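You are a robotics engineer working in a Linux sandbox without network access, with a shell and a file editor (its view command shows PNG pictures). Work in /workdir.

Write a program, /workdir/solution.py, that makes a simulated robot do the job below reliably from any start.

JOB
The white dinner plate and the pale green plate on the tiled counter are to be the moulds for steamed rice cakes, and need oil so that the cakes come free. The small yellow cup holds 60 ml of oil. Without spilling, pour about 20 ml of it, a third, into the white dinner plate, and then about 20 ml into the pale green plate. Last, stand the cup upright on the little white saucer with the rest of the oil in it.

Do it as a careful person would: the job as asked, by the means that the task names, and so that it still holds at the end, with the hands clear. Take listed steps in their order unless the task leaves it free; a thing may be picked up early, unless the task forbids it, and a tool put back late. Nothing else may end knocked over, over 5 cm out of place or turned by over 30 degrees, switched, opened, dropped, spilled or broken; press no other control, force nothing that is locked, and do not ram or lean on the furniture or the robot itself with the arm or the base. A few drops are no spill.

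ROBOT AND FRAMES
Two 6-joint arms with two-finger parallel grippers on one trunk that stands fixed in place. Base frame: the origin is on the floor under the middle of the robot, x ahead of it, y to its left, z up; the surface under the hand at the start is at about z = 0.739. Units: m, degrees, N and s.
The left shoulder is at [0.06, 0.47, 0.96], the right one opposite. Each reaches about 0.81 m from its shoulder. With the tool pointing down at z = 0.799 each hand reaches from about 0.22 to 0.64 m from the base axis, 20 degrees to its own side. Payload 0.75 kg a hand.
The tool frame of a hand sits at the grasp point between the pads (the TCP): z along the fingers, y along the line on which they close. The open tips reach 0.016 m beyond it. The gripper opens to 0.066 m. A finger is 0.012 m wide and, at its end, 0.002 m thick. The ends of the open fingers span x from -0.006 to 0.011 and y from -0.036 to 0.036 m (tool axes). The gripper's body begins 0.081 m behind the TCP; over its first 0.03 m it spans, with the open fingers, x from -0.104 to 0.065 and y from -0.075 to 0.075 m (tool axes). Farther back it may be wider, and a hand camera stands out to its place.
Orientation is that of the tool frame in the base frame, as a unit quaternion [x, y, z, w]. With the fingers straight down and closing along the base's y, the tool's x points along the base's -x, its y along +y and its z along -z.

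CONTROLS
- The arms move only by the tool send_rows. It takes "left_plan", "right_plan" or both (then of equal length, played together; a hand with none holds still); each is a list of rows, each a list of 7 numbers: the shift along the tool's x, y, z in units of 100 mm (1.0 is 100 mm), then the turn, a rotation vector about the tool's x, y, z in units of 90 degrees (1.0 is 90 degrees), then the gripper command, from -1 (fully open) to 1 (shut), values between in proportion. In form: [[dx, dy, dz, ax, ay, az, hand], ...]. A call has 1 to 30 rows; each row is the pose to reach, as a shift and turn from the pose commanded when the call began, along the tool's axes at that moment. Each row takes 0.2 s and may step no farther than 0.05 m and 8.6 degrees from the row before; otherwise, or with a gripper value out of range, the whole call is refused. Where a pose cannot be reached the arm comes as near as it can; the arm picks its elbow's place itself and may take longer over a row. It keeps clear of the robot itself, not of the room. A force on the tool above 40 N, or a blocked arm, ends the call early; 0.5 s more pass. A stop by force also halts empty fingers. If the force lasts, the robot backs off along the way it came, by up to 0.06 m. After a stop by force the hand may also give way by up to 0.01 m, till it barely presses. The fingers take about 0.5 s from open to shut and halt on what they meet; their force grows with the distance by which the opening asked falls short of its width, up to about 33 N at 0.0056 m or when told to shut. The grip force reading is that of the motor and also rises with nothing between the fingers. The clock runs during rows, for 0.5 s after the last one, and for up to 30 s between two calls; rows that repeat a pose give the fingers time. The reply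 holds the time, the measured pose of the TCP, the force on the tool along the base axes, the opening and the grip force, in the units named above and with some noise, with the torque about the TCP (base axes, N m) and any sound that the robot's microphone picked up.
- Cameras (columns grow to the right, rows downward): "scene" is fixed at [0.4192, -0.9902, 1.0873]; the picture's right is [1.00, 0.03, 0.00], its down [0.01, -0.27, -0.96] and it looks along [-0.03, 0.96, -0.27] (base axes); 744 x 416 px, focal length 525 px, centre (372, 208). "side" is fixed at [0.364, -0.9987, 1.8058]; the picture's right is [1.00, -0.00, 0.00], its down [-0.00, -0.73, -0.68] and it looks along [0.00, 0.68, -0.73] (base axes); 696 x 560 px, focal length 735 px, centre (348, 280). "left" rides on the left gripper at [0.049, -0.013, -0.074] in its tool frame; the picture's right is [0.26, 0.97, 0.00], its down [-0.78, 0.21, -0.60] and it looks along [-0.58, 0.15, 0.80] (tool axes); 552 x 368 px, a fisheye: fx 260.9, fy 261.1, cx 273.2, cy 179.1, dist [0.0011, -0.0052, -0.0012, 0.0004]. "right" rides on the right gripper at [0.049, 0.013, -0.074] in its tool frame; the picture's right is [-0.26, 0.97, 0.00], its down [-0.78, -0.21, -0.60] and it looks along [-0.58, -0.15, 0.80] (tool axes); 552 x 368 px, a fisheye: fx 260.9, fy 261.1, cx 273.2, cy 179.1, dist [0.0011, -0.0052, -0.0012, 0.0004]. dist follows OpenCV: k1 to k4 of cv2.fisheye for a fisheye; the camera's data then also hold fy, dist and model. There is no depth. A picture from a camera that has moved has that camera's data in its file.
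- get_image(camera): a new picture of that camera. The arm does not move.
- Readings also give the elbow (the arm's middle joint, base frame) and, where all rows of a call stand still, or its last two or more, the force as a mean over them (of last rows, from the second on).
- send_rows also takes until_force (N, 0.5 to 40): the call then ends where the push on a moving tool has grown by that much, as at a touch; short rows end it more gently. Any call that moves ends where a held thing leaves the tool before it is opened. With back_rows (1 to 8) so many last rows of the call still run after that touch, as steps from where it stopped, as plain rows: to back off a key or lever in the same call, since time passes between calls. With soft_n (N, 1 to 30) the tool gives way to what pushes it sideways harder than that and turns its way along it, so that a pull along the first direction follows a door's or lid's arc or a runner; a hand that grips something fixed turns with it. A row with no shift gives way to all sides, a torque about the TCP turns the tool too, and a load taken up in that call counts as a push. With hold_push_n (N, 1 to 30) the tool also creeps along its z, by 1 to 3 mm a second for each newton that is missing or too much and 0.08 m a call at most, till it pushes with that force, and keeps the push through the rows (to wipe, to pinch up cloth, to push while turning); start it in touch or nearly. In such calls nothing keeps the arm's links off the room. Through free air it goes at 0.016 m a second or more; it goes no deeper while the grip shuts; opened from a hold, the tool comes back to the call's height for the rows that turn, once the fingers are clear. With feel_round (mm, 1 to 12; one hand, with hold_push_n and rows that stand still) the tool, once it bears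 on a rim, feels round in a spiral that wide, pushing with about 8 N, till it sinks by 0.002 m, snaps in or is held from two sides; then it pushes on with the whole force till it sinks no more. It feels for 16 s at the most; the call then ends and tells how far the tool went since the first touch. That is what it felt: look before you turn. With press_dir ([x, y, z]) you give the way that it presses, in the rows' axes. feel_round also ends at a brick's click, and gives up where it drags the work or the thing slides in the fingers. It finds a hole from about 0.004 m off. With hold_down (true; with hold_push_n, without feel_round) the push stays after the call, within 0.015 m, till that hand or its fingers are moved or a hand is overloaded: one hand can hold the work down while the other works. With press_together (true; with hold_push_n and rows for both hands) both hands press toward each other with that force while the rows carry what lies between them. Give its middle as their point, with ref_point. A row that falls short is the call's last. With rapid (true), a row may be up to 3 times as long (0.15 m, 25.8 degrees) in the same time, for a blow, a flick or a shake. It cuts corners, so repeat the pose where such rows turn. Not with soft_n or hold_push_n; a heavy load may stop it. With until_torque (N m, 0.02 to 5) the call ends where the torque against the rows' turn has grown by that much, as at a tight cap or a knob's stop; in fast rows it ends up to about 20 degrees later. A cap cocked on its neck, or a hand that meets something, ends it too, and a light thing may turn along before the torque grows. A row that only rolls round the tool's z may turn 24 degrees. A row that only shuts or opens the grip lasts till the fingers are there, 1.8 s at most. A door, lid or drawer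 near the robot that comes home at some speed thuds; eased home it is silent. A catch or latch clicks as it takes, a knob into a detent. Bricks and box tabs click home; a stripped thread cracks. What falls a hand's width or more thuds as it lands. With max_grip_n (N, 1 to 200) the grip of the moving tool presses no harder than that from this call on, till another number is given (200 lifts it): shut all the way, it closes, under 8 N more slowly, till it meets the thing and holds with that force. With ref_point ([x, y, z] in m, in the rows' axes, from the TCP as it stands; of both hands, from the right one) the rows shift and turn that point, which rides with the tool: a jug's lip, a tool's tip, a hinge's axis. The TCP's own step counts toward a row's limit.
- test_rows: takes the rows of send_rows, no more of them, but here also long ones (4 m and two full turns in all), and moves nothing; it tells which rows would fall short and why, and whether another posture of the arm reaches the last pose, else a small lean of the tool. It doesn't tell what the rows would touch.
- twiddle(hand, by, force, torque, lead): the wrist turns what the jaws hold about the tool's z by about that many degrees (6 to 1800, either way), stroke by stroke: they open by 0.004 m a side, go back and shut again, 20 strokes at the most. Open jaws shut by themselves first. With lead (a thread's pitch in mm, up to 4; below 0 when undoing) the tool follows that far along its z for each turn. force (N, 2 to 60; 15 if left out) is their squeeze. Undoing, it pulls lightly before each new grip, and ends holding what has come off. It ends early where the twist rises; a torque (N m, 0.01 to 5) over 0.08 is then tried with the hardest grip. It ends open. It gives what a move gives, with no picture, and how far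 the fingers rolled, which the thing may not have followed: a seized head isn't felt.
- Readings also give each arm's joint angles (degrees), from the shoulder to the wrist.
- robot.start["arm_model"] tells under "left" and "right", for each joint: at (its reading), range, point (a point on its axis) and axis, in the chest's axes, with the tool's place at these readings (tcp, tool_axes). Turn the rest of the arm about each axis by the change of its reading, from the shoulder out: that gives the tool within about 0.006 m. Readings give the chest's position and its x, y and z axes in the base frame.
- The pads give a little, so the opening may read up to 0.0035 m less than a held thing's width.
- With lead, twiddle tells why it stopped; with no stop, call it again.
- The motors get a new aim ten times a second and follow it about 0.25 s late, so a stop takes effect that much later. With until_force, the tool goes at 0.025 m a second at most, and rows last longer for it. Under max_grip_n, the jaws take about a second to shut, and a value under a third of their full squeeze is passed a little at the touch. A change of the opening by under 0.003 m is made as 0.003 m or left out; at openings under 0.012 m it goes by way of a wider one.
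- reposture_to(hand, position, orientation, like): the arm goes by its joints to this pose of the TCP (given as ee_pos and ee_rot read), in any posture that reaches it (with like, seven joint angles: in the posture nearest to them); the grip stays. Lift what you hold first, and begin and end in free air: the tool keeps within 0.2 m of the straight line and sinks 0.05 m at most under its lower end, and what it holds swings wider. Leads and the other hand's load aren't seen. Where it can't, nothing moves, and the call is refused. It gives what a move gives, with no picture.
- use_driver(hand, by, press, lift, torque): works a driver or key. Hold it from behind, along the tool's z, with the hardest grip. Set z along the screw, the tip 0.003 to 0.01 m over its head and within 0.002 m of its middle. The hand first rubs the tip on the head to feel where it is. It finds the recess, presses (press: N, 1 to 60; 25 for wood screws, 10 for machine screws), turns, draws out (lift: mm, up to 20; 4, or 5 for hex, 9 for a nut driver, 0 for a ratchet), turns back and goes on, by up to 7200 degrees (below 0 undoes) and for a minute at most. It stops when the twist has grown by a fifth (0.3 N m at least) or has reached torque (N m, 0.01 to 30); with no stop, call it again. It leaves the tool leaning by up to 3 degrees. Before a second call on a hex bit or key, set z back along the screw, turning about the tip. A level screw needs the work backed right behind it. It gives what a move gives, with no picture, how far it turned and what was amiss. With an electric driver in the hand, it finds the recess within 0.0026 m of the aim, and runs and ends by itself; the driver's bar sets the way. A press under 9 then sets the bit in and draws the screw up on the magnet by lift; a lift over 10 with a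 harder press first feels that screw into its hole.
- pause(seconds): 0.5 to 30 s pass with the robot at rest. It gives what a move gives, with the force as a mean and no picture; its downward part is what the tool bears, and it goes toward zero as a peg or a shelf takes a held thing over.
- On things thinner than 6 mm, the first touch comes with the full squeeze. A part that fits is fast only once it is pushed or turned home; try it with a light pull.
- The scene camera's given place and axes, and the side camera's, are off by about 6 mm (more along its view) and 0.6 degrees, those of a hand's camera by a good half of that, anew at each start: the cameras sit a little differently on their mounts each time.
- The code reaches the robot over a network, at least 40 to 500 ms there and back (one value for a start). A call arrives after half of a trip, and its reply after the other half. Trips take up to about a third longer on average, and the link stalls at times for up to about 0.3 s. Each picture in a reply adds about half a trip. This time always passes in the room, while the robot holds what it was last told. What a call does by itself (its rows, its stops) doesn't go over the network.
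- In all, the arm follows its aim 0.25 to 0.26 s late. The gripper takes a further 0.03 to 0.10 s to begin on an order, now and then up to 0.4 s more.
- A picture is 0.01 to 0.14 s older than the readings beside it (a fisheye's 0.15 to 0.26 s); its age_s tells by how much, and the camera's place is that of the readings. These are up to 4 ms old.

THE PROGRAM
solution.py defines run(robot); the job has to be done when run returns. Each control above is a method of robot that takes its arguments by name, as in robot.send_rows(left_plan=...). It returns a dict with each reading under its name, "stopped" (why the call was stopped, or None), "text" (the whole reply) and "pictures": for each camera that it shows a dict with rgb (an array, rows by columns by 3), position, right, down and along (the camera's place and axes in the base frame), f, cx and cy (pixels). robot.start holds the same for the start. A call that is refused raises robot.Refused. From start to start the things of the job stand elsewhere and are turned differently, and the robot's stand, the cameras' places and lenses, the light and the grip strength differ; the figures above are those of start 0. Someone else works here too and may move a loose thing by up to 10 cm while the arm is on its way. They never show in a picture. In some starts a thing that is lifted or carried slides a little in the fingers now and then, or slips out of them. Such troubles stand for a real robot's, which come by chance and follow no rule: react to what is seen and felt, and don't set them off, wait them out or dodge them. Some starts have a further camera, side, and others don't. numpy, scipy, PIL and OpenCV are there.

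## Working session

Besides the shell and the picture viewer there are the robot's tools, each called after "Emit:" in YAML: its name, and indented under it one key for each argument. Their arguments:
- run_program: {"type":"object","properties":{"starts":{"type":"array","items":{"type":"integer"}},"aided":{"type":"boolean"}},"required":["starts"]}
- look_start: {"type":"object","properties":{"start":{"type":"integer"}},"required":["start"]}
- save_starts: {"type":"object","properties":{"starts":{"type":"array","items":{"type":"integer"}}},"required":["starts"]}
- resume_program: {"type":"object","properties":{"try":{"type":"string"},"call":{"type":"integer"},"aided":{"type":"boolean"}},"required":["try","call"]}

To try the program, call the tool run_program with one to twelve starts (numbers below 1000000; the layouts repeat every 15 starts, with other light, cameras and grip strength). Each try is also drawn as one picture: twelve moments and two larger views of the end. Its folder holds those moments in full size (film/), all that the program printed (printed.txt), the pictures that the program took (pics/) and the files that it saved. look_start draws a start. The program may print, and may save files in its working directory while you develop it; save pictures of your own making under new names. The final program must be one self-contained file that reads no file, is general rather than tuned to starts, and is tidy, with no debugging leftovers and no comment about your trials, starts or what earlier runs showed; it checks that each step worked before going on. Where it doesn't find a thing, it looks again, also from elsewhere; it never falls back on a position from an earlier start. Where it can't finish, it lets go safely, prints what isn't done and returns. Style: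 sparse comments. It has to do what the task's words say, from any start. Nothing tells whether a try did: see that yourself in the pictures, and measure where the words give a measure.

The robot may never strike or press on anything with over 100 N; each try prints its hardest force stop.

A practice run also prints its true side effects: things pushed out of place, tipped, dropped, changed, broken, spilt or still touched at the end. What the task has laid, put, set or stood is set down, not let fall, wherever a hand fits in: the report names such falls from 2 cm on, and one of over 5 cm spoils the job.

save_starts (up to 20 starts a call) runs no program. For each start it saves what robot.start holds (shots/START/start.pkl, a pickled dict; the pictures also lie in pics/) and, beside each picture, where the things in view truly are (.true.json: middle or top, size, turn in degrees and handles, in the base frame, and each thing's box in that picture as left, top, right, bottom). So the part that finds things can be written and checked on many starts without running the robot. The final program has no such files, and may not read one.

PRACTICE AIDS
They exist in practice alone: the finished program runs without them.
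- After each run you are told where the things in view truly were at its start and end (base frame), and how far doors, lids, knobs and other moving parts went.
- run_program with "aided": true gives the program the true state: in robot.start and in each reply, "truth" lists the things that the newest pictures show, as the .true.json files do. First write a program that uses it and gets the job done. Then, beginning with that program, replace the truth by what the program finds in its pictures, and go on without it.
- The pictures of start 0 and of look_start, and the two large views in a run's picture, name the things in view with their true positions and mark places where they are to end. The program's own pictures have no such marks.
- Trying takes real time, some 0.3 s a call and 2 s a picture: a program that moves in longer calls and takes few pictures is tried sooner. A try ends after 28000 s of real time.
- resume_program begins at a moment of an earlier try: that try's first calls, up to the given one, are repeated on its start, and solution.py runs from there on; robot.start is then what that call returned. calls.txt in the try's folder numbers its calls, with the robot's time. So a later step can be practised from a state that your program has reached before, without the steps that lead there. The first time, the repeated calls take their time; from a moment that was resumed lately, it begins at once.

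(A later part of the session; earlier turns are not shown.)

```bash
cd /workdir && cat build.sh && wc -l src/*.py && cat src/a_head.py src/b_view.py src/c_dish.py
```

```text
#!/bin/bash
# build.sh [final | extra files...]
cd /workdir
if [ "$1" = final ]; then cat src/*.py > solution.py; else cat src/*.py "$@" devlog.py > solution.py; fi
python3 -m py_compile solution.py && wc -l solution.py
   74 src/a_head.py
  145 src/b_view.py
   82 src/c_dish.py
  151 src/d_cup.py
   43 src/e_kin.py
  211 src/f_arm.py
  112 src/g_chart.py
   24 src/h_oil.py
  487 src/i_job.py
 1329 total
"""Pour a third of the oil into each of two plates and stand the cup on the saucer."""
import cv2
import numpy as np
from scipy import ndimage
from scipy.signal import fftconvolve
from scipy.spatial.transform import Rotation

DEG = np.pi / 180
UP = np.array([0.0, 0.0, 1.0])
COUNTER = 0.739

# Rim radius and rim height of the dishes.
DISHES = {"dinner plate": (0.096, 0.0205), "green plate": (0.080, 0.0225), "saucer": (0.045, 0.0215)}
PLATES = ("dinner plate", "green plate")

# The cup's frame sits in the middle of its rim, z up. Profiles are (radius, z).
CUP_HEIGHT = 0.055
RIM = np.array([[25.5, -1.5], [23.4, 0.0], [21.4, -1.25]]) / 1000
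FOOT = np.array([[24.0, 4.0], [23.0, 1.2], [20.5, 0.0]]) / 1000
TAPER = 0.03
FLOOR = 0.050
BEAD = 0.0017
HANDLE = np.array([[30, -11], [36, -11], [42, -11], [48, -12], [53, -15], [57, -20], [58.5, -26],
                   [57, -32], [53, -37], [48, -40], [42, -41], [36, -41], [30, -41]]) / 1000

PINCH = np.array([0.004, 0.0, 0.010])
GRASP_DEPTH = 0.028
CARRY = 0.042
HOUSING = np.array([-0.104, 0.0, -0.081])
SAUCER_FLOOR = 0.009


def heading(angle):
    angle = np.asarray(angle, float)
    return np.stack([np.cos(angle), np.sin(angle), np.zeros_like(angle)], -1)


def bearing(vector):
    return np.arctan2(vector[1], vector[0])


def wrap(angle):
    return (angle + np.pi) % (2 * np.pi) - np.pi


def unit(vectors):
    return vectors / np.maximum(np.linalg.norm(vectors, axis=-1, keepdims=True), 1e-12)


def turn(rotvec):
    return cv2.Rodrigues(np.asarray(rotvec, float))[0]


def rotvec_of(matrix):
    return Rotation.from_matrix(matrix).as_rotvec()


def swing(start, end):
    """The least rotation that takes one unit vector to another."""
    axis = np.cross(start, end)
    return turn(unit(axis) * np.arctan2(np.linalg.norm(axis), start @ end))


def angle_between(a, b):
    return np.arctan2(np.linalg.norm(np.cross(a, b)), a @ b)


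def twist(start, end, axis):
    return np.arctan2(np.sum(np.cross(start, end) * axis, -1), np.sum(start * end, -1))


def flat(vector):
    return np.array([vector[0], vector[1], 0.0])


class View:
    """A white-balanced picture with its camera."""

    def __init__(self, picture, gain=None):
        self.position = np.array(picture["position"], float)
        u, _, vt = np.linalg.svd(np.column_stack([picture["right"], picture["down"], picture["along"]]))
        self.axes = u @ vt
        self.focal = np.array([picture["f"], picture.get("fy", picture["f"])], float)
        self.middle = np.array([picture["cx"], picture["cy"]], float)
        self.dist = np.array(picture["dist"]) if picture.get("model") == "fisheye" else None
        raw = np.asarray(picture["rgb"], np.float32)[..., :3]
        self.gain = self.white_gain(raw) if gain is None else gain
        self.rgb = cv2.GaussianBlur(raw * self.gain, (0, 0), 0.6)
        red, green, blue = np.moveaxis(self.rgb, -1, 0)
        self.grey = (red + green + blue) / 3
        self.white = float(np.percentile(self.grey, 88))
        self.logs = np.log(self.rgb + 0.1 * self.white)
        strength = (np.minimum(red, green) - blue - 0.5 * np.abs(red - 1.08 * green)) / (self.grey + 0.15 * self.white)
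        self.yellow = np.clip((cv2.GaussianBlur(strength, (0, 0), 0.7) - 0.27) / 0.2, 0, 1)
        self.held = None

    def white_gain(self, raw):
        x, y = np.meshgrid(np.arange(0.35, 0.75, 0.01), np.arange(-0.45, 0.45, 0.01))
        uv = self.project(np.dstack([x, y, np.full_like(x, COUNTER)]))
        colours = self.sample(raw, uv)[self.inside(uv, raw.shape)]
        if len(colours) < 50:
            colours = raw.reshape(-1, 3)
        level = colours.mean(1)
        bright = colours[level >= 0.7 * np.percentile(level, 90)] + 1
        return 1 / np.median(bright / bright.mean(1, keepdims=True), 0).astype(np.float32)

    def bend(self, angle):
        square, k = angle * angle, self.dist
        return 1 + square * (k[0] + square * (k[1] + square * (k[2] + square * k[3])))

    def project(self, points):
        local = (points - self.position) @ self.axes
        if self.dist is None:
            return local[..., :2] / np.maximum(local[..., 2:], 1e-3) * self.focal + self.middle
        radius = np.maximum(np.hypot(local[..., 0], local[..., 1]), 1e-12)
        angle = np.arctan2(radius, local[..., 2])
        return local[..., :2] * (angle * self.bend(angle) / radius)[..., None] * self.focal + self.middle

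    def inside(self, uv, shape=None):
        rows, columns = (shape or self.grey.shape)[:2]
        ok = (uv[..., 0] > 2) & (uv[..., 0] < columns - 3) & (uv[..., 1] > 2) & (uv[..., 1] < rows - 3)
        if self.dist is not None:
            ok &= np.linalg.norm(uv - self.middle, axis=-1) < 0.48 * columns
        return ok

    @staticmethod
    def sample(image, uv):
        grid = np.clip(uv, -1e4, 1e4).astype(np.float32)
        if grid.ndim == 2:
            return cv2.remap(image, grid[None], None, cv2.INTER_LINEAR)[0]
        return cv2.remap(image, grid, None, cv2.INTER_LINEAR)

    def shows(self, uv, mask):
        return (self.sample(mask, uv) > 0.5) & self.inside(uv)

    def plan(self, centre, half, step, height):
        """Points of a level grid, and their pixels."""
        x, y = np.meshgrid(np.arange(-half[0], half[0], step) + centre[0],
                           np.arange(-half[1], half[1], step) + centre[1], indexing="ij")
        points = np.dstack([x, y, np.full_like(x, height)])
        return points, self.project(points)

    def rescaled(self, point, factor):
        """Where a thing is that looks so many times its size when taken to be at this point."""
        return self.position + (point - self.position) / factor


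def posed(pose, change):
    """A (middle, axis) pose after a shift and a tilt."""
    frame = swing(UP, pose[1])
    return pose[0] + change[:3], unit(frame @ np.array([change[3], change[4], 1.0]))


def fit_outline(view, pose, outline, edge_strength, windows, spread, least, change=np.zeros(5)):
    """Slide a round thing's outline onto the picture's edges.

    outline(pose) gives points and their outward directions; spread is how far the pose may be off.
    Returns the change of pose, the covariance of its shift and, for each point, whether it is seen,
    its edge's distance and its strength.
    """
    for window in windows:
        points, outward = outline(posed(pose, change))
        uv = view.project(points)
        ray = unit(points - view.position)
        along = unit(view.project(points + 1e-4 * np.cross(ray, outward)) - uv)
        normal = np.column_stack([along[:, 1], -along[:, 0]])
        normal *= np.sign(np.sum(normal * (view.project(points + 1e-4 * outward) - uv), 1))[:, None]
        offsets = np.arange(-window - 1.5, window + 1.51, 0.25)
        strength, seen = edge_strength(uv[:, None] + normal[:, None] * offsets[None, :, None], along)
        peak = (strength >= np.roll(strength, 1, 1)) & (strength >= np.roll(strength, -1, 1))
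        strength = strength * peak * (np.abs(offsets) <= window)
        best = np.argmax(strength * np.exp(-0.5 * (offsets / (window + 0.5)) ** 2), 1)
        height = strength[np.arange(len(best)), best] * seen
        weight = 2 * np.clip(height / least - 0.5, 0, 1)
        edge = uv + normal * offsets[best][:, None]

        def misfit(trial):
            return np.sum((view.project(outline(posed(pose, trial))[0]) - edge) * normal, 1)

        error = -offsets[best]
        slope = np.column_stack([(misfit(change + nudge) - error) / 1e-5 for nudge in np.eye(5) * 1e-5])
        step = np.zeros(5)
        for _ in range(6):
            trust = weight / (1 + ((error + slope @ step) / max(0.5, 0.3 * window)) ** 2)
            known = slope.T @ (slope * trust[:, None])
            step = -np.linalg.solve(known + np.diag(spread ** -2.0), slope.T @ (trust * error) + change / spread ** 2)
        change = change + step
    # Neighbouring edge points err alike, so they count as only a few.
    cover = np.linalg.inv(known * 3 / len(points) + np.diag((3 * spread) ** -2.0))[:3, :3]
    return change, cover, seen, np.where(weight > 0.8, np.abs(misfit(change)), np.inf), height


def ring(pose, count):
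    """Outward unit vectors round a pose's axis."""
    return heading(np.arange(count) * 2 * np.pi / count) @ swing(UP, pose[1]).T


def silhouette(view, pose, profile, count, sign=1):
    """Points on the outer (or inner) edge of a round thing as this camera sees it, and their outward directions."""
    outward = ring(pose, count)
    middle, axis = pose
    across = unit(np.cross(np.cross(axis, outward), middle + profile[1, 0] * outward - view.position))
    across *= sign * np.sign(np.sum(across * outward, 1))[:, None]
    corners = profile[np.argmax(np.column_stack([np.sum(across * outward, 1), across @ axis]) @ profile.T, 1)]
    return middle + corners[:, :1] * outward + corners[:, 1:] * axis, across


def cup_mask(view, pose):
    """The part of the picture that the cup's body covers."""
    body = np.concatenate([pose[0] + 0.0265 * ring(pose, 36) - depth * pose[1] for depth in (0, CUP_HEIGHT)])
    hull = cv2.convexHull(np.int32(np.clip(view.project(body), -2000, 2000)))
    return cv2.fillConvexPoly(np.zeros(view.grey.shape, np.float32), hull, 1)


def peaks(score, count, gap):
    top = (score == ndimage.maximum_filter(score, size=(len(score), gap, gap), mode="nearest")) & (score > 0)
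    spots = np.argwhere(top)
    return [tuple(s) for s in spots[np.argsort(-score[top])[:count]]]



def clear_of_hand(view):
    """Where neither a dark hand nor the cup is in the way."""
    if not hasattr(view, "clear"):
        dark = cv2.morphologyEx(np.uint8(view.grey < 0.3 * view.white), cv2.MORPH_OPEN, np.ones((7, 7)))
        blocked = np.float32(dark | (view.yellow > 0.3))
        if view.held is not None:
            blocked = np.maximum(blocked, cup_mask(view, view.held))
        view.clear = 1 - cv2.dilate(blocked, np.ones((7, 7)))
    return view.clear


def dish_layers(view, name):
    """The dish's tint and the brightness; at its rim one of them falls, also where a shadow lies."""
    tint = (-0.5, 0.9, -0.4) if name == "green plate" else (0.6, 0.4, -1.0)
    return view.logs @ np.float32([tint, (0.04, 0.04, 0.04)]).T


def dish_colour(view, name):
    """Which pixels have the colour of this dish."""
    red, green, blue = np.moveaxis(cv2.GaussianBlur(view.logs, (0, 0), 1.5), -1, 0)
    low, high = (0.025, 0.11) if name == "green plate" else (-0.055, 0.015)
    return np.float32((low < green - red) & (green - red < high) & (np.abs(green - blue - 0.05) < 0.042))


def dish_candidates(view, name, centre, half, count):
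    """Places that have the dish's colour and an edge round them at its radius."""
    radius, height = DISHES[name]
    step = 0.002 if radius < 0.06 else 0.003
    points, uv = view.plan(centre, np.asarray(half) + 1.15 * radius, step, COUNTER + height)
    plan = cv2.GaussianBlur(view.sample(cv2.GaussianBlur(dish_layers(view, name), (0, 0), 0.9), uv), (0, 0), 0.8)
    seen = cv2.erode(np.float32(view.shows(uv, clear_of_hand(view))), np.ones((3, 3)))
    fall = -(cv2.Sobel(plan, -1, 0, 1) + 1j * cv2.Sobel(plan, -1, 1, 0)) / 8
    power = np.abs(fall) / (np.abs(fall) + 0.004) * seen[..., None] * (1, 0.6)
    turns = [np.sum(power * np.exp(1j * n * np.angle(fall)), -1) for n in (1, 2, 3)]
    span = np.arange(-int(1.2 * radius / step), int(1.2 * radius / step) + 1) * step
    offset = -(span[:, None] + 1j * span[None, :])

    def mean(image, mask, least=0.25):
        return fftconvolve(image, mask / np.abs(mask).sum(), "same").real / np.maximum(
            fftconvolve(seen, np.abs(mask) / np.abs(mask).sum(), "same"), least)

    match = mean(view.sample(dish_colour(view, name), uv) * seen, np.abs(np.abs(offset) / radius - 0.75) < 0.12, 0.1)
    factors = np.arange(0.88, 1.13, step / radius)
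    bands = [np.exp(-0.5 * ((np.abs(offset) - factor * radius) / (0.7 * step)) ** 2) for factor in factors]
    scores = np.array([sum(share * mean(turns[n], band * np.exp(-1j * (n + 1) * np.angle(offset)), 0.5)
                           for n, share in enumerate((1, 2, 1))) for band in bands])
    near = np.all(np.abs(points[..., :2] - centre[:2]) <= half, -1) & (match > 0.4)
    return [view.rescaled(points[i, j], factors[k])
            for k, i, j in peaks(scores * match * near, count, int(0.3 * radius / step) | 1)]


def fit_dish(view, name, middle):
    """Fit a dish's outline; gives the middle of its rim, how much of it is seen and fits, and how its colour matches."""
    radius, height = DISHES[name]
    layers, clear = dish_layers(view, name), clear_of_hand(view)
    profile = np.array([[radius, 0], [0.99 * radius, -0.002], [0.55 * radius, -height]])

    def edge_strength(uv, along):
        across = sum(view.sample(layers, uv + along[:, None] * s) for s in (-3, -1.5, 0, 1.5, 3)) / 5
        tint, light = (-4 * ndimage.gaussian_filter1d(across[..., n], blur, 1, order=1, mode="nearest")
                       for n, blur in enumerate((4, 2.5)))
        return np.maximum(tint, 0) + np.maximum(light, -0.2 * light), np.mean(view.shows(uv, clear), 1) > 0.8

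    wide = np.clip(0.005 * view.focal[0] / np.linalg.norm(middle - view.position), 3, 8)
    spread = np.array([0.01, 0.01, 0.01, 1.0 * DEG, 1.0 * DEG])
    change, cover, seen, error, _ = fit_outline(view, (middle, UP), lambda pose: silhouette(view, pose, profile, 120),
                                                edge_strength, (wide, wide, 0.6 * wide, 2.5, 2.5), spread, 0.004)
    pose = posed((middle, UP), change)
    uv = view.project(np.concatenate([pose[0] + share * radius * ring(pose, 60) for share in (0.7, 0.8, 0.9)]))
    shown = view.shows(uv, clear)
    return {"middle": pose[0], "cover": cover, "seen": seen.mean(),
            "fits": np.sum(seen & (error < 1.2)) / max(seen.sum(), 1),
            "colour": view.sample(dish_colour(view, name), uv) @ shown / max(shown.sum(), 10),
            "slant": angle_between(view.position - pose[0], UP)}


def is_dish(dish, expected):
    """Whether a fit is a dish; less of it need be seen where one is expected."""
    least_seen, least_fits = (0.22, 0.72) if expected else (0.55, 0.85)
    return dish["seen"] > least_seen and dish["fits"] > least_fits and dish["colour"] > 0.6 and dish["slant"] < 64 * DEG
```

```bash
cd /workdir && cat src/d_cup.py src/e_kin.py src/f_arm.py
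```

```text
def yellow_places(view):
    """Rough places of the cup's rim, from the yellow patches over the counter that are about its size."""
    labels, count = ndimage.label(cv2.morphologyEx(np.uint8(view.yellow > 0.6), cv2.MORPH_CLOSE, np.ones((3, 3))))
    points, uv = view.plan((0.5, 0.0), (0.26, 0.55), 0.003, COUNTER + 0.6 * CUP_HEIGHT)
    shown = view.sample(np.float32(labels), np.round(uv)) * view.inside(uv)
    found = []
    for label in np.unique(shown)[1:]:
        place = points[shown == label].mean(0)
        size = np.sum(labels == label) * (np.linalg.norm(place - view.position) / view.focal[0] / 0.055) ** 2
        if 0.2 < size < 2.5:
            found.append((size, place + 0.4 * CUP_HEIGHT * UP))
    return [place for _, place in sorted(found, key=lambda item: -item[0])]


def cup_layers(view):
    """Brightness and yellowness, both free of the exposure."""
    return view.logs @ np.float32([[1 / 3, 1 / 3, 1 / 3], [0.75, 0.75, -1.5]]).T


def cup_outline(view, pose):
    """Points on the rim's outer and inner edge, the foot and the two sides, and their outward directions."""
    middle, axis = pose
    eye = np.cross(np.cross(axis, view.position - middle), axis)
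    share = min(RIM[0, 0] / np.linalg.norm(eye), 1)
    sides = np.repeat(share * unit(eye) + np.outer((1, -1), np.cross(axis, unit(eye))) * np.sqrt(1 - share ** 2), 12, 0)
    depths = np.tile(np.linspace(0.003, 0.046, 12), 2)[:, None]
    parts = [silhouette(view, pose, RIM, 60, 1), silhouette(view, pose, RIM, 60, -1),
             silhouette(view, (middle - CUP_HEIGHT * axis, axis), FOOT, 60),
             (middle - depths * axis + (RIM[0, 0] - TAPER * (depths + RIM[0, 1])) * sides, sides)]
    return tuple(map(np.concatenate, zip(*parts)))


def edge_kinds(view, pose):
    """What each point of the outline is: the rim against the room, the body, the near lip, or a faint edge."""
    nearness = ring(pose, 60) @ (view.position - pose[0])
    near = nearness > RIM[0, 0]
    return np.concatenate([np.where(near, "faint", "rim"), np.where(nearness > 0.1 * nearness.max(), "lip", "faint"),
                           np.where(near, "body", "hidden"), np.full(24, "body" if near.any() else "hidden")])


def fit_cup(view, pose):
    """Fit the cup's outline from a near guess; gives its middle, its axis and how well they fit."""
    kinds, layers = edge_kinds(view, pose), cup_layers(view)
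    rim, lip, body = ((kinds == kind)[:, None] for kind in ("rim", "lip", "body"))
    inner = (np.arange(len(kinds)) // 60 == 1)[:, None]
    pixels = 0.001 * view.focal[0] / np.linalg.norm(pose[0] - view.position)
    spread = np.array([0.01, 0.01, 0.01, 3 * DEG, 3 * DEG])

    def fit(change, used, windows):
        def edge_strength(uv, along):
            profile = sum(view.sample(layers, uv + along[:, None] * s) for s in (-1, 0, 1)) / 3
            light, yellow = np.moveaxis(-ndimage.gaussian_filter1d(profile, 2, 1, order=1, mode="nearest") * 4, -1, 0)
            strength = np.hypot(np.where(inner, np.maximum(light, 0), light),
                                np.maximum(yellow, 0) * np.where(rim | lip | body, 1, 0.3)) ** 0.7
            within, beyond = (ndimage.shift(profile[..., 1], (0, by), order=0, mode="nearest") for by in (7, -9))
            strength *= np.where(rim | body, np.clip((0.95 - beyond) / 0.35, 0, 1), 1)
            strength *= np.where(rim, np.clip((within - beyond) / 0.3, 0, 1), 1)
            return strength, np.all(view.inside(uv), 1) & used

        return fit_outline(view, pose, lambda p: cup_outline(view, p), edge_strength, windows, spread, 0.06, change)

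    clear = (rim | lip | body)[:, 0]
    rough = fit(np.zeros(5), clear, (2 + 2 * pixels, 2 + pixels, 2 + 0.5 * pixels, 2))[0]
    change, cover, seen, error, height = fit(rough, kinds != "hidden", (2, 1.5, 1.25))
    middle, axis = posed(pose, change)
    good = error < 0.6 + 0.15 * pixels
    return {"middle": middle, "axis": axis, "cover": cover, "seen": np.mean(seen[clear]),
            "fits": np.sum(good & clear) / max(np.sum(seen & clear), 1),
            "score": np.sum(np.sqrt(height) * np.exp(-(error / (0.5 + 0.1 * pixels)) ** 2))}


def is_cup(cup):
    return cup is not None and cup["seen"] > 0.6 and cup["fits"] > 0.5


def track_cup(view, poses, reach):
    """Find the cup within reach of one of these poses."""
    distance = np.linalg.norm(poses[0][0] - view.position)
    step = max(reach / 8, 0.0012)
    blur = max(0.55 * step * view.focal[0] / distance, 1.0)
    light, yellow = np.moveaxis(cup_layers(view), -1, 0)
    layers = cv2.GaussianBlur(np.dstack([np.clip(yellow, 0, 1), 0.5 * yellow + light]), (0, 0), blur)
    span = np.arange(-reach, reach + 1e-6, step)
    shifts = np.stack(np.meshgrid(span[::2], span, span, indexing="ij"), -1)
    shifts = shifts[..., ::-1] @ swing(UP, unit(poses[0][0] - view.position)).T
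    guesses = []
    for pose in poses:
        kinds = edge_kinds(view, pose)
        used = np.flatnonzero(np.isin(kinds, ("rim", "lip", "body")))[::2]
        points, outward = (part[used] for part in cup_outline(view, pose))
        moved, gap = points + shifts.reshape(-1, 1, 3), outward * blur * distance / view.focal[0]
        inner, outer = view.project(moved - gap), view.project(moved + gap)
        fall = np.tanh((view.sample(layers, inner) - view.sample(layers, outer)) / 0.4)
        score = np.sum(np.where(kinds[used] == "lip", fall[..., 1], fall[..., 0]) * view.inside(outer), 1)
        score = score.reshape(shifts.shape[:3])
        guesses += [(score[spot], (pose[0] + shifts[spot], pose[1])) for spot in peaks(score, 3, 3)]
    found = [fit_cup(view, pose) for _, pose in sorted(guesses, key=lambda guess: -guess[0])[:3]]
    return max(found, key=lambda cup: cup["score"], default=None)


def oil_depth(view, pose):
    """Fit a nearly level plane to the oil's edge on the far wall; gives its depth under the rim, or None."""
    middle, axis = pose
    far = unit(np.cross(np.cross(axis, middle - view.position), axis))
    side = np.cross(axis, far)
    angles = np.arange(-100, 100.1, 2) * DEG
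    outward = np.cos(angles)[:, None] * far + np.sin(angles)[:, None] * side
    step = 0.0002
    depths = np.arange(0.0015, 0.047, step)
    wall = middle + outward[:, None] * (RIM[2, 0] - TAPER * depths[:, None]) - depths[:, None] * axis
    ray = view.position - wall
    passing = wall + ray * ((depths - 0.0008) / (ray @ axis))[..., None] - middle
    visible = np.linalg.norm(np.cross(passing, axis), axis=-1) < RIM[2, 0] - np.minimum(0.001, 0.1 * depths)
    visible &= -np.sum(unit(ray) * outward[:, None], -1) > 0.2
    # The oil's edge is less yellow and less red than the wall, also where a film of oil clings to it.
    layers = view.sample(view.logs @ np.float32([[0.45, 0.45, -0.9], [2.5, -1.0, 0.0]]).T, view.project(wall))
    fall = np.linalg.norm(np.maximum(-ndimage.gaussian_filter(layers, (1, 2.5, 0), (0, 1, 0), mode="nearest"), 0), axis=-1)
    fall = np.sqrt(np.clip(fall / 0.04, 0, 1.5)) * visible * (fall == ndimage.maximum_filter1d(fall, 7, 1))
    yellow = layers[..., 0] / max(np.percentile(layers[:, 4, 0], 75), 0.1)
    above = np.mean(np.cumsum(yellow, 1), 0) / np.arange(1, len(depths) + 1)
    below = ndimage.shift(yellow, (0, -6), order=0, mode="nearest")
    fall *= np.clip(5 * above - 2, 0, 1) * np.clip(4 - 5 * below, 0, 1)

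    basis = np.column_stack([np.ones_like(angles), np.cos(angles), np.sin(angles)])
    level = np.array([0.0, far[2], side[2]]) * RIM[2, 0]
    slants = level[1:] + np.stack(np.meshgrid(*[np.arange(-0.003, 0.0031, 0.0004)] * 2), -1).reshape(-1, 2)
    rows = np.arange(len(depths))[:, None, None] + np.int32(np.round(slants @ basis[:, 1:].T / step))
    ridges = np.pad(ndimage.gaussian_filter1d(fall, 1.5, 1), ((0, 0), (1, 1)))
    votes = ridges[np.arange(len(angles)), np.clip(rows + 1, 0, len(depths) + 1)].sum(-1)
    row, slant = np.unravel_index(votes.argmax(), votes.shape)
    plane = np.array([depths[row], *slants[slant]])
    prior = np.diag([0.0, 20.0, 3.0])
    for window in (0.0006, 0.0005, 0.0004):
        near = fall * np.exp(-0.5 * ((depths - (basis @ plane)[:, None]) / window) ** 2)
        weight, edge = np.minimum(near.max(1), 1) ** 2, depths[near.argmax(1)]
        if weight.sum() < 15:
            return None
        plane = np.linalg.solve(basis.T @ (basis * weight[:, None]) + prior, basis.T @ (weight * edge) + prior @ level)
    return plane[0]


def handle_votes(view, cup):
    """For each 3 degrees of bearing, how well a handle on that side agrees with the picture."""
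    pose = cup["middle"], cup["axis"]
    outward = ring(pose, 120)
    free = (1 - cup_mask(view, pose)) * ((view.grey > 0.3 * view.white) | (view.yellow > 0.3))
    uv = view.project(pose[0] + outward[:, None] * HANDLE[:, :1] + HANDLE[:, 1:] * pose[1])
    votes = np.sum((view.sample(view.yellow, uv) - 0.4) * view.sample(free, uv) * view.inside(uv), 1)
    return ndimage.gaussian_filter1d(votes, 1.5, mode="wrap"), outward


class Linkage:
    """An arm's geometry. Joints: waist, shoulder, elbow, forearm roll, wrist bend, wrist roll."""

    def __init__(self, model, chest):
        point = np.array(model["point"], float)
        self.shoulder = point[1] + chest
        self.upper = np.linalg.norm(point[3] - point[1])
        self.fore = np.linalg.norm(point[5] - point[3])
        self.hand = np.linalg.norm(model["tcp"] - point[5])

    def joints(self, position, axes):
        """Joint angles for one tool pose or many; a pose too far away gives a straight elbow."""
        z = axes[..., 2]
        wrist = position - self.hand * z - self.shoulder
        reach = np.linalg.norm(wrist, axis=-1)
        waist = np.arctan2(wrist[..., 1], wrist[..., 0])
        elbow = np.arccos(np.clip((reach ** 2 - self.upper ** 2 - self.fore ** 2) / (2 * self.upper * self.fore), -1, 1))
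        shoulder = (np.arcsin(wrist[..., 2] / reach)
                    + np.arctan2(self.fore * np.sin(elbow), self.upper + self.fore * np.cos(elbow)))
        slope = (shoulder - elbow)[..., None]
        forearm = heading(waist) * np.cos(slope) + UP * np.sin(slope)
        level = heading(waist + np.pi / 2)
        hinge = unit(np.cross(forearm, z))
        return np.stack([waist, shoulder, elbow, twist(level, hinge, forearm),
                         np.arccos(np.clip(np.sum(forearm * z, -1), -1, 1)), twist(hinge, axes[..., 1], z)], -1)

    def chain(self, q):
        """The tool's position and axes, and each joint's place and axis."""
        out, level = heading(q[0]), heading(q[0] + np.pi / 2)
        elbow = self.shoulder + self.upper * (out * np.cos(q[1]) + UP * np.sin(q[1]))
        forearm = out * np.cos(q[1] - q[2]) + UP * np.sin(q[1] - q[2])
        wrist = elbow + self.fore * forearm
        hinge = turn(forearm * q[3]) @ level
        z = turn(hinge * q[4]) @ forearm
        y = turn(z * q[5]) @ hinge
        return (wrist + self.hand * z, np.column_stack([np.cross(y, z), y, z]),
                np.array([self.shoulder, self.shoulder, elbow, wrist, wrist, wrist]),
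                np.array([UP, -level, level, forearm, hinge, z]))

    def pose(self, q):
        return self.chain(q)[:2]



LIMITS = np.array([[-170, 170], [12, 160], [22, 155], [-165, 165], [14, 120], [-165, 165]]) * DEG
EASE = np.array([10, 10, 25, 30, 16, 30]) * DEG
ROW_TIME = 0.2
# How far each joint trails its command when it moves backward and forward.
LAG = np.array([[-0.15, -0.5, -0.4, -0.3, -0.4, -0.2], [0.15, 1.25, 0.4, 0.3, 0.2, 0.2]]) * DEG
FINGERTIP = np.array([0.0087, 0.0336, 0.016])


class Unfinished(Exception):
    """The job cannot be carried on."""


class Upset(Exception):
    """A step went wrong and has to be begun again."""


def hold_at(lean):
    """The cup's pose in the tool frame for a grasp that leans toward the camera's side."""
    axis = np.array([-np.sin(lean), 0.0, -np.cos(lean)])
    return PINCH + GRASP_DEPTH * axis, axis


def stance(hold, place, facing, tilt=0.0):
    """Tool poses with the held cup's rim at place, the tool's x along facing, and the cup tipped away from it."""
    middle, axis = hold
    side = unit(np.cross(axis, [1.0, 0.0, 0.0]))
    tilt = np.asarray(tilt)[..., None]
    top, level = np.broadcast_arrays(UP * np.cos(tilt) - heading(facing) * np.sin(tilt), heading(facing + np.pi / 2))
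    axes = np.stack([np.cross(level, top), level, top], -1) @ np.array([np.cross(side, axis), side, axis])
    return place - axes @ middle, axes


def backed_off(pose, height):
    """A pose drawn back along the fingers till it is so much higher."""
    position, axes = pose
    return position + axes[:, 2] * height / min(axes[2, 2], -0.7), axes


def ramp(seconds, ease):
    """Shares of a way for each row, with a gentle start and end."""
    total = seconds + ease if seconds > ease else 2 * np.sqrt(seconds * ease)
    count = max(int(np.ceil(total / ROW_TIME)), 2)
    time = (np.arange(count) + 0.5) * ROW_TIME
    speed = np.minimum(np.minimum(time, time[::-1]), ease)
    return np.cumsum(speed) / speed.sum()


class Arm:
    """One arm with its camera. Its poses are corrected by errors: six joint offsets, the camera's shift and turn."""

    def __init__(self, robot, side, errors):
        self.robot, self.side, self.errors = robot, side, errors
        self.linkage = Linkage(robot.start["arm_model"][side], np.array(robot.start["chest position"]))
        self.read(robot.start)
        self.command = self.q.copy()
        self.grip = -1.0
        self.hold = self.offset = None
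        self.parked = False
        self.learnt_lag = np.zeros((2, 6))
        view = View(robot.start["pictures"][side])
        position, axes = self.linkage.pose(self.q)
        self.gain = view.gain
        self.mount = axes.T @ (view.position - position), axes.T @ view.axes

    def read(self, reply):
        axes = Rotation.from_quat(reply[self.side + "_ee_rot"]).as_matrix()
        self.q = self.linkage.joints(np.array(reply[self.side + "_ee_pos"]), axes)
        self.width = reply[self.side + "_grip_width"]

    def pose(self):
        return self.linkage.pose(self.q + self.errors[:6])

    def facing(self):
        return bearing(self.pose()[1][:, 1]) + np.pi / 2

    def joints(self, position, axes):
        return self.linkage.joints(position, axes) - self.errors[:6]

    def look(self, picture=None):
        view = View(picture or self.robot.get_image(camera=self.side)["pictures"][self.side], self.gain)
        axes = view.axes @ self.mount[1].T
        view.arm, view.q = self, self.linkage.joints(view.position - axes @ self.mount[0], axes)
        self.aim(view)
        return view

    def aim(self, view):
        """Set a view's camera by the errors as now known."""
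        view.tool = position, axes = self.linkage.pose(view.q + self.errors[:6])
        view.position = position + axes @ (self.mount[0] + self.errors[6:9])
        view.axes = axes @ turn(self.errors[9:12]) @ self.mount[1]
        if self.hold is not None:
            view.held = position + axes @ self.hold[0], axes @ self.hold[1]

    def strain(self, position, axes):
        """A cost that grows near the joints' limits and is infinite beyond them."""
        q = self.joints(position, axes)
        room = np.minimum(q - LIMITS[:, 0], LIMITS[:, 1] - q) / EASE
        return np.where(room.min(-1) > 0, np.sum(np.clip(1 - room, 0, 1) ** 2, -1), np.inf)

    def effort(self, hold, place, facing):
        """The strain of standing the cup at a place and lifting it there."""
        return np.maximum(*(self.strain(*stance(hold, place + rise * UP, facing)) for rise in (0, CARRY)))

    def inward(self, place):
        return bearing(place - self.linkage.shoulder) + np.pi

    def within_reach(self, position, axes):
        wrist = position - self.linkage.hand * axes[:, 2] - self.linkage.shoulder
        most = np.sqrt((self.linkage.upper + self.linkage.fore - 0.004) ** 2 - wrist[2] ** 2)
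        return position - unit(flat(wrist)) * max(np.linalg.norm(wrist[:2]) - most, 0), axes

    def send(self, path, **options):
        """Play joint commands as rows."""
        position, axes = self.linkage.pose(self.command)
        rows = []
        for q in path:
            goal = self.linkage.pose(q)
            rows.append([*(axes.T @ (goal[0] - position) * 10), *(rotvec_of(axes.T @ goal[1]) * 2 / np.pi), self.grip])
        reply = self.robot.send_rows(**{self.side + "_plan": np.array(rows).tolist()}, **options)
        self.read(reply)
        self.command = path[-1]
        trouble = reply["stopped"] or next((key for key in reply if "out of reach" in key), None)
        if trouble:
            self.command = self.q.copy()
        self.check_hold()
        if trouble:
            raise Upset(f"the {self.side} arm was stopped ({trouble})")

    def check_hold(self):
        if self.hold is not None and self.width < 0.043:
            self.hold = None
            raise Upset("the cup slipped out of the fingers")

    def wait(self, seconds):
        self.read(self.robot.pause(seconds=seconds))
        self.check_hold()

    def lag(self, q):
        """The shoulder trails more when it lifts a long reach or the cup."""
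        reach = self.linkage.upper * np.cos(q[1]) + self.linkage.fore * np.cos(q[1] - q[2])
        lag = LAG + self.learnt_lag
        lag[1, 1] += (3.3 * (reach - 0.5) + 1.5 * reach * (self.hold is not None)) * DEG
        return lag

    def relax(self):
        """Stop pressing on what the hand has met."""
        self.send(np.linspace(self.command, self.q + LAG.mean(0), 3)[1:])

    def follow(self, poses, learn=True):
        """Go through poses, leading each joint by its lag."""
        path = np.array([self.joints(*self.within_reach(*pose)) for pose in poses])
        lead, last, commands = self.command - self.q, self.q, [self.command]
        run = np.zeros(6)
        for q in path:
            step = np.where(np.abs(q - last) > 0.3 * DEG / len(path), q - last, 0)
            run = np.where(run * step < 0, step, run + step)
            wanted = np.select([run < 0, run > 0], self.lag(q), lead)
            lead, last = lead + np.clip(wanted - lead, -1.0 * DEG, 1.0 * DEG), q
            commands += self.steps(commands[-1], q + lead)
        for first in range(1, len(commands), 30):
            self.send(commands[first:first + 30])
        if learn:
            change = np.clip(self.command - self.q - self.lag(self.q), -0.6 * DEG, 0.6 * DEG)
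            self.learnt_lag += 0.5 * change * np.array([run < -0.4 * DEG, run > 0.4 * DEG])

    def steps(self, start, end):
        """Joint commands from start to end, none of them too far for one row."""
        (here, axes), (there, goal) = self.linkage.pose(start), self.linkage.pose(end)
        size = max(np.linalg.norm(there - here) / 0.048, np.linalg.norm(rotvec_of(axes.T @ goal)) / (8.4 * DEG),
                   np.abs(end - start).max() / (14 * DEG))
        return list(np.linspace(start, end, int(size) + 2)[1:])

    def route(self, start, end, pivot):
        """A way between two poses on which the pivot goes straight and the wrist does not wind up."""
        points = [position + axes @ pivot for position, axes in (start, end)]
        facings = [self.inward(position) + wrap(bearing(axes[:, 1]) + np.pi / 2 - self.inward(position))
                   for position, axes in (start, end)]
        first, last = (turn(-facing * UP) @ pose[1] for facing, pose in zip(facings, (start, end)))
        tip = rotvec_of(first.T @ last)

        def pose(share):
            axes = turn(np.interp(share, (0, 1), facings) * UP) @ first @ turn(share * tip)
            return points[0] + share * (points[1] - points[0]) - axes @ pivot, axes

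        return pose, np.hypot(facings[1] - facings[0], np.linalg.norm(tip))

    def move(self, goal, speed=None, spin=38 * DEG, learn=True):
        self.parked = False
        loaded = self.hold is not None
        speed = speed or (0.11 if loaded else 0.2)
        ease = 0.8 if loaded else 0.5
        start = self.pose()
        pose, angle = self.route(start, goal, self.hold[0] if loaded else np.zeros(3))
        seconds = max(np.linalg.norm(goal[0] - start[0]) / speed, angle / spin)
        legs = int(seconds / (28 * ROW_TIME - ease)) + 1
        for leg in range(legs):
            self.follow([pose((leg + share) / legs) for share in ramp(seconds / legs, ease)], learn)

    def settle(self, goal, tolerance, speed=None):
        """Move, and make up for what the joints' friction has left."""
        self.move(goal, speed)
        for _ in range(3):
            if np.linalg.norm(self.pose()[0] - self.within_reach(*goal)[0]) < tolerance:
                break
            self.move(goal, 0.05)

    def set_grip(self, grip, **options):
        self.grip = grip
        self.send([self.command] * 3, **options)
```

```bash
cd /workdir && cat src/g_chart.py src/h_oil.py
```

```text
ARM_SPREAD = np.array([1.2 * DEG, 1.2 * DEG, 1.5 * DEG, 2.5 * DEG, 2.5 * DEG, 2.5 * DEG, 0.0025, 0.002, 0.003,
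                       0.35 * DEG, 0.35 * DEG, 0.35 * DEG])
ARM_DRIFT = np.array([0.05, 0.08, 0.08, 0.15, 0.15, 0.15, 0, 0, 0, 0, 0, 0]) * DEG
THINGS = [*DISHES, "cup"]


class Chart:
    """A Kalman filter over the errors of both arms and the places of the things."""

    def __init__(self):
        self.state = np.zeros(24 + 2 * len(THINGS))
        self.cover = np.diag(np.concatenate([ARM_SPREAD, ARM_SPREAD, np.ones(2 * len(THINGS))]) ** 2)
        self.slots = {"left": np.arange(12), "right": np.arange(12, 24)}
        self.slots.update({name: 24 + 2 * number + np.arange(2) for number, name in enumerate(THINGS)})
        self.heights = {name: COUNTER + height for name, (_, height) in DISHES.items()}
        self.heights["cup"] = COUNTER + CUP_HEIGHT
        self.known = set()

    def errors(self, side):
        return self.state[self.slots[side][0]:][:12]

    def place(self, name):
        return np.append(self.state[self.slots[name]], self.heights[name])

    def put(self, name, place):
        slot = self.slots[name]
        self.state[slot] = place[:2]
        self.cover[slot] = self.cover[:, slot] = 0
        self.cover[slot, slot] = 0.1 ** 2
        self.known.add(name)

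    def drift(self, side):
        self.cover[self.slots[side], self.slots[side]] += ARM_DRIFT ** 2

    def slope(self, view, point):
        """How a point seen in this view moves with the state."""
        _, axes, places, hinges = view.arm.linkage.chain(view.q + view.arm.errors[:6])
        slope = np.zeros((3, len(self.state)))
        slope[:, self.slots[view.arm.side]] = np.vstack(
            [np.cross(hinges, point - places), axes.T, np.cross(axes.T, point - view.position)]).T
        return slope

    def update(self, view, slope, error, noise, gate=3.5):
        spread = np.linalg.inv(slope @ self.cover @ slope.T + noise)
        if error @ spread @ error > gate ** 2:
            return False
        gain = self.cover @ slope.T @ spread
        self.state -= gain @ error
        self.cover -= gain @ slope @ self.cover
        view.arm.aim(view)
        return True

    def enter_point(self, view, name, point, cover):
        """Take in a thing seen at point, with that covariance. Gives the point as then corrected."""
        ray = point - view.position
        local = ray @ view.axes
        noise = cover + np.eye(3) * (0.002 ** 2 + 0.006 ** 2 * (ray @ ray)) + 0.01 ** 2 * np.outer(ray, ray)
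        slope = self.slope(view, point)
        slope[[0, 1], self.slots[name]] = -1
        if abs(point[2] - self.heights[name]) > 0.005 + 3 * np.sqrt((slope @ self.cover @ slope.T + noise)[2, 2]):
            return None
        if name not in self.known or not self.update(view, slope, point - self.place(name), noise):
            self.put(name, point)
            self.update(view, slope, point - self.place(name), noise)
        return view.position + view.axes @ local

    def enter_up(self, view, up, doubt):
        slope = self.slope(view, view.position + up) - self.slope(view, view.position)
        return self.update(view, slope[:2], up[:2], np.eye(2) * doubt ** 2)

    def enter_fingertips(self, view):
        """Correct the camera's mount by the open fingertips; tells whether both were seen."""
        tips = [view.tool[0] + view.tool[1] @ (FINGERTIP * (1, sign, 1)) for sign in (-1, 1)]
        seen = [find_fingertip(view, tip, view.tool[1] @ (1, -sign, 1)) for tip, sign in zip(tips, (-1, 1))]
        if any(point is None for point in seen):
            return False
        across = [swing(UP, unit(tip - view.position)).T[:2] for tip in tips]
        slope = np.vstack([rows @ self.slope(view, tip) for rows, tip in zip(across, tips)])
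        slope[:, self.slots[view.arm.side][:6]] = 0
        error = np.concatenate([rows @ (point - tip) for rows, point, tip in zip(across, seen, tips)])
        return self.update(view, slope, error, np.eye(4) * 0.0005 ** 2)


def find_fingertip(view, tip, way):
    """The dark corner near tip that points that way."""
    ray = unit(tip - view.position)
    way = unit(way - (way @ ray) * ray)
    span = np.arange(-0.009, 0.009, 0.0002)
    points = tip + span[:, None, None] * way + span[None, :, None] * np.cross(ray, way)
    labels = ndimage.label(view.sample(view.grey, view.project(points)) < 0.42 * view.white)[0]
    rows, columns = np.nonzero(labels == np.argmax(np.bincount(labels[0], minlength=2)[1:]) + 1)
    if len(rows) < 100 or rows.max() > len(span) - 6:
        return None
    end, wedge = rows >= rows.max() - 2, rows == rows.max() - 8
    if np.ptp(columns[end]) > 11 or not 10 < wedge.sum() < 26:
        return None
    return points[rows[end], columns[end]].mean(0)


def counter_front(views):
    """The x at which the bare counter most often ends toward the robot."""
    votes = np.linspace(0, 1, 43)
    for view in views:
        points, uv = view.plan((0.34, 0), (0.12, 0.25), 0.004, COUNTER)
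        red, green, blue = np.moveaxis(view.sample(view.logs, uv), -1, 0)
        bare = (view.sample(view.grey, uv) > 0.5 * view.white) & (np.hypot(green - red, green - blue) < 0.07)
        inland = ndimage.minimum_filter1d(bare, 9, 0, origin=-4)
        ends = inland & (np.cumsum(inland, 0) == 1) & np.roll(view.inside(uv), 2, 0)
        votes = votes + ends[2:45].sum(1)
    return points[2 + ndimage.gaussian_filter1d(np.float32(votes), 2.5).argmax(), 0, 0]


def oil_under(depth, tilt=0.0):
    """Millilitres in the cup under a surface that crosses its axis this far below the rim."""
    depths = (np.arange(200) + 0.5) * FLOOR / 200
    radii = RIM[2, 0] - TAPER * depths
    cut = np.clip((depth - depths) / max(np.tan(tilt), 0.02) / radii, -1, 1)
    return 1e6 * FLOOR * np.mean(radii ** 2 * (np.arccos(cut) - cut * np.sqrt(1 - cut ** 2)))


def tilt_leaving(millilitres):
    """The tilt at which the cup keeps so much."""
    tilts = np.arange(5, 80) * DEG
    kept = np.array([oil_under(RIM[1, 0] * np.tan(tilt) - BEAD / np.cos(tilt), tilt) for tilt in tilts])
    return np.interp(-millilitres, -kept, tilts)


def pouring(hold, plate, facing, tilt):
    """Tool poses with the cup's lip and foot over the plate's middle, as low as the cup and the hand allow."""
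    height = CUP_HEIGHT * np.cos(tilt) + np.interp(tilt, (0, 30 * DEG), (0.02, 0.008))
    lip = plate - 0.012 * heading(facing) + height * UP
    position, axes = stance(hold, lip + RIM[0, 0] * (heading(facing) * np.cos(tilt) + UP * np.sin(tilt)), facing, tilt)
    lowest = (position + axes @ HOUSING)[..., 2:]
    return position + np.maximum(plate[2] + 0.012 - lowest, 0) * UP, axes
```

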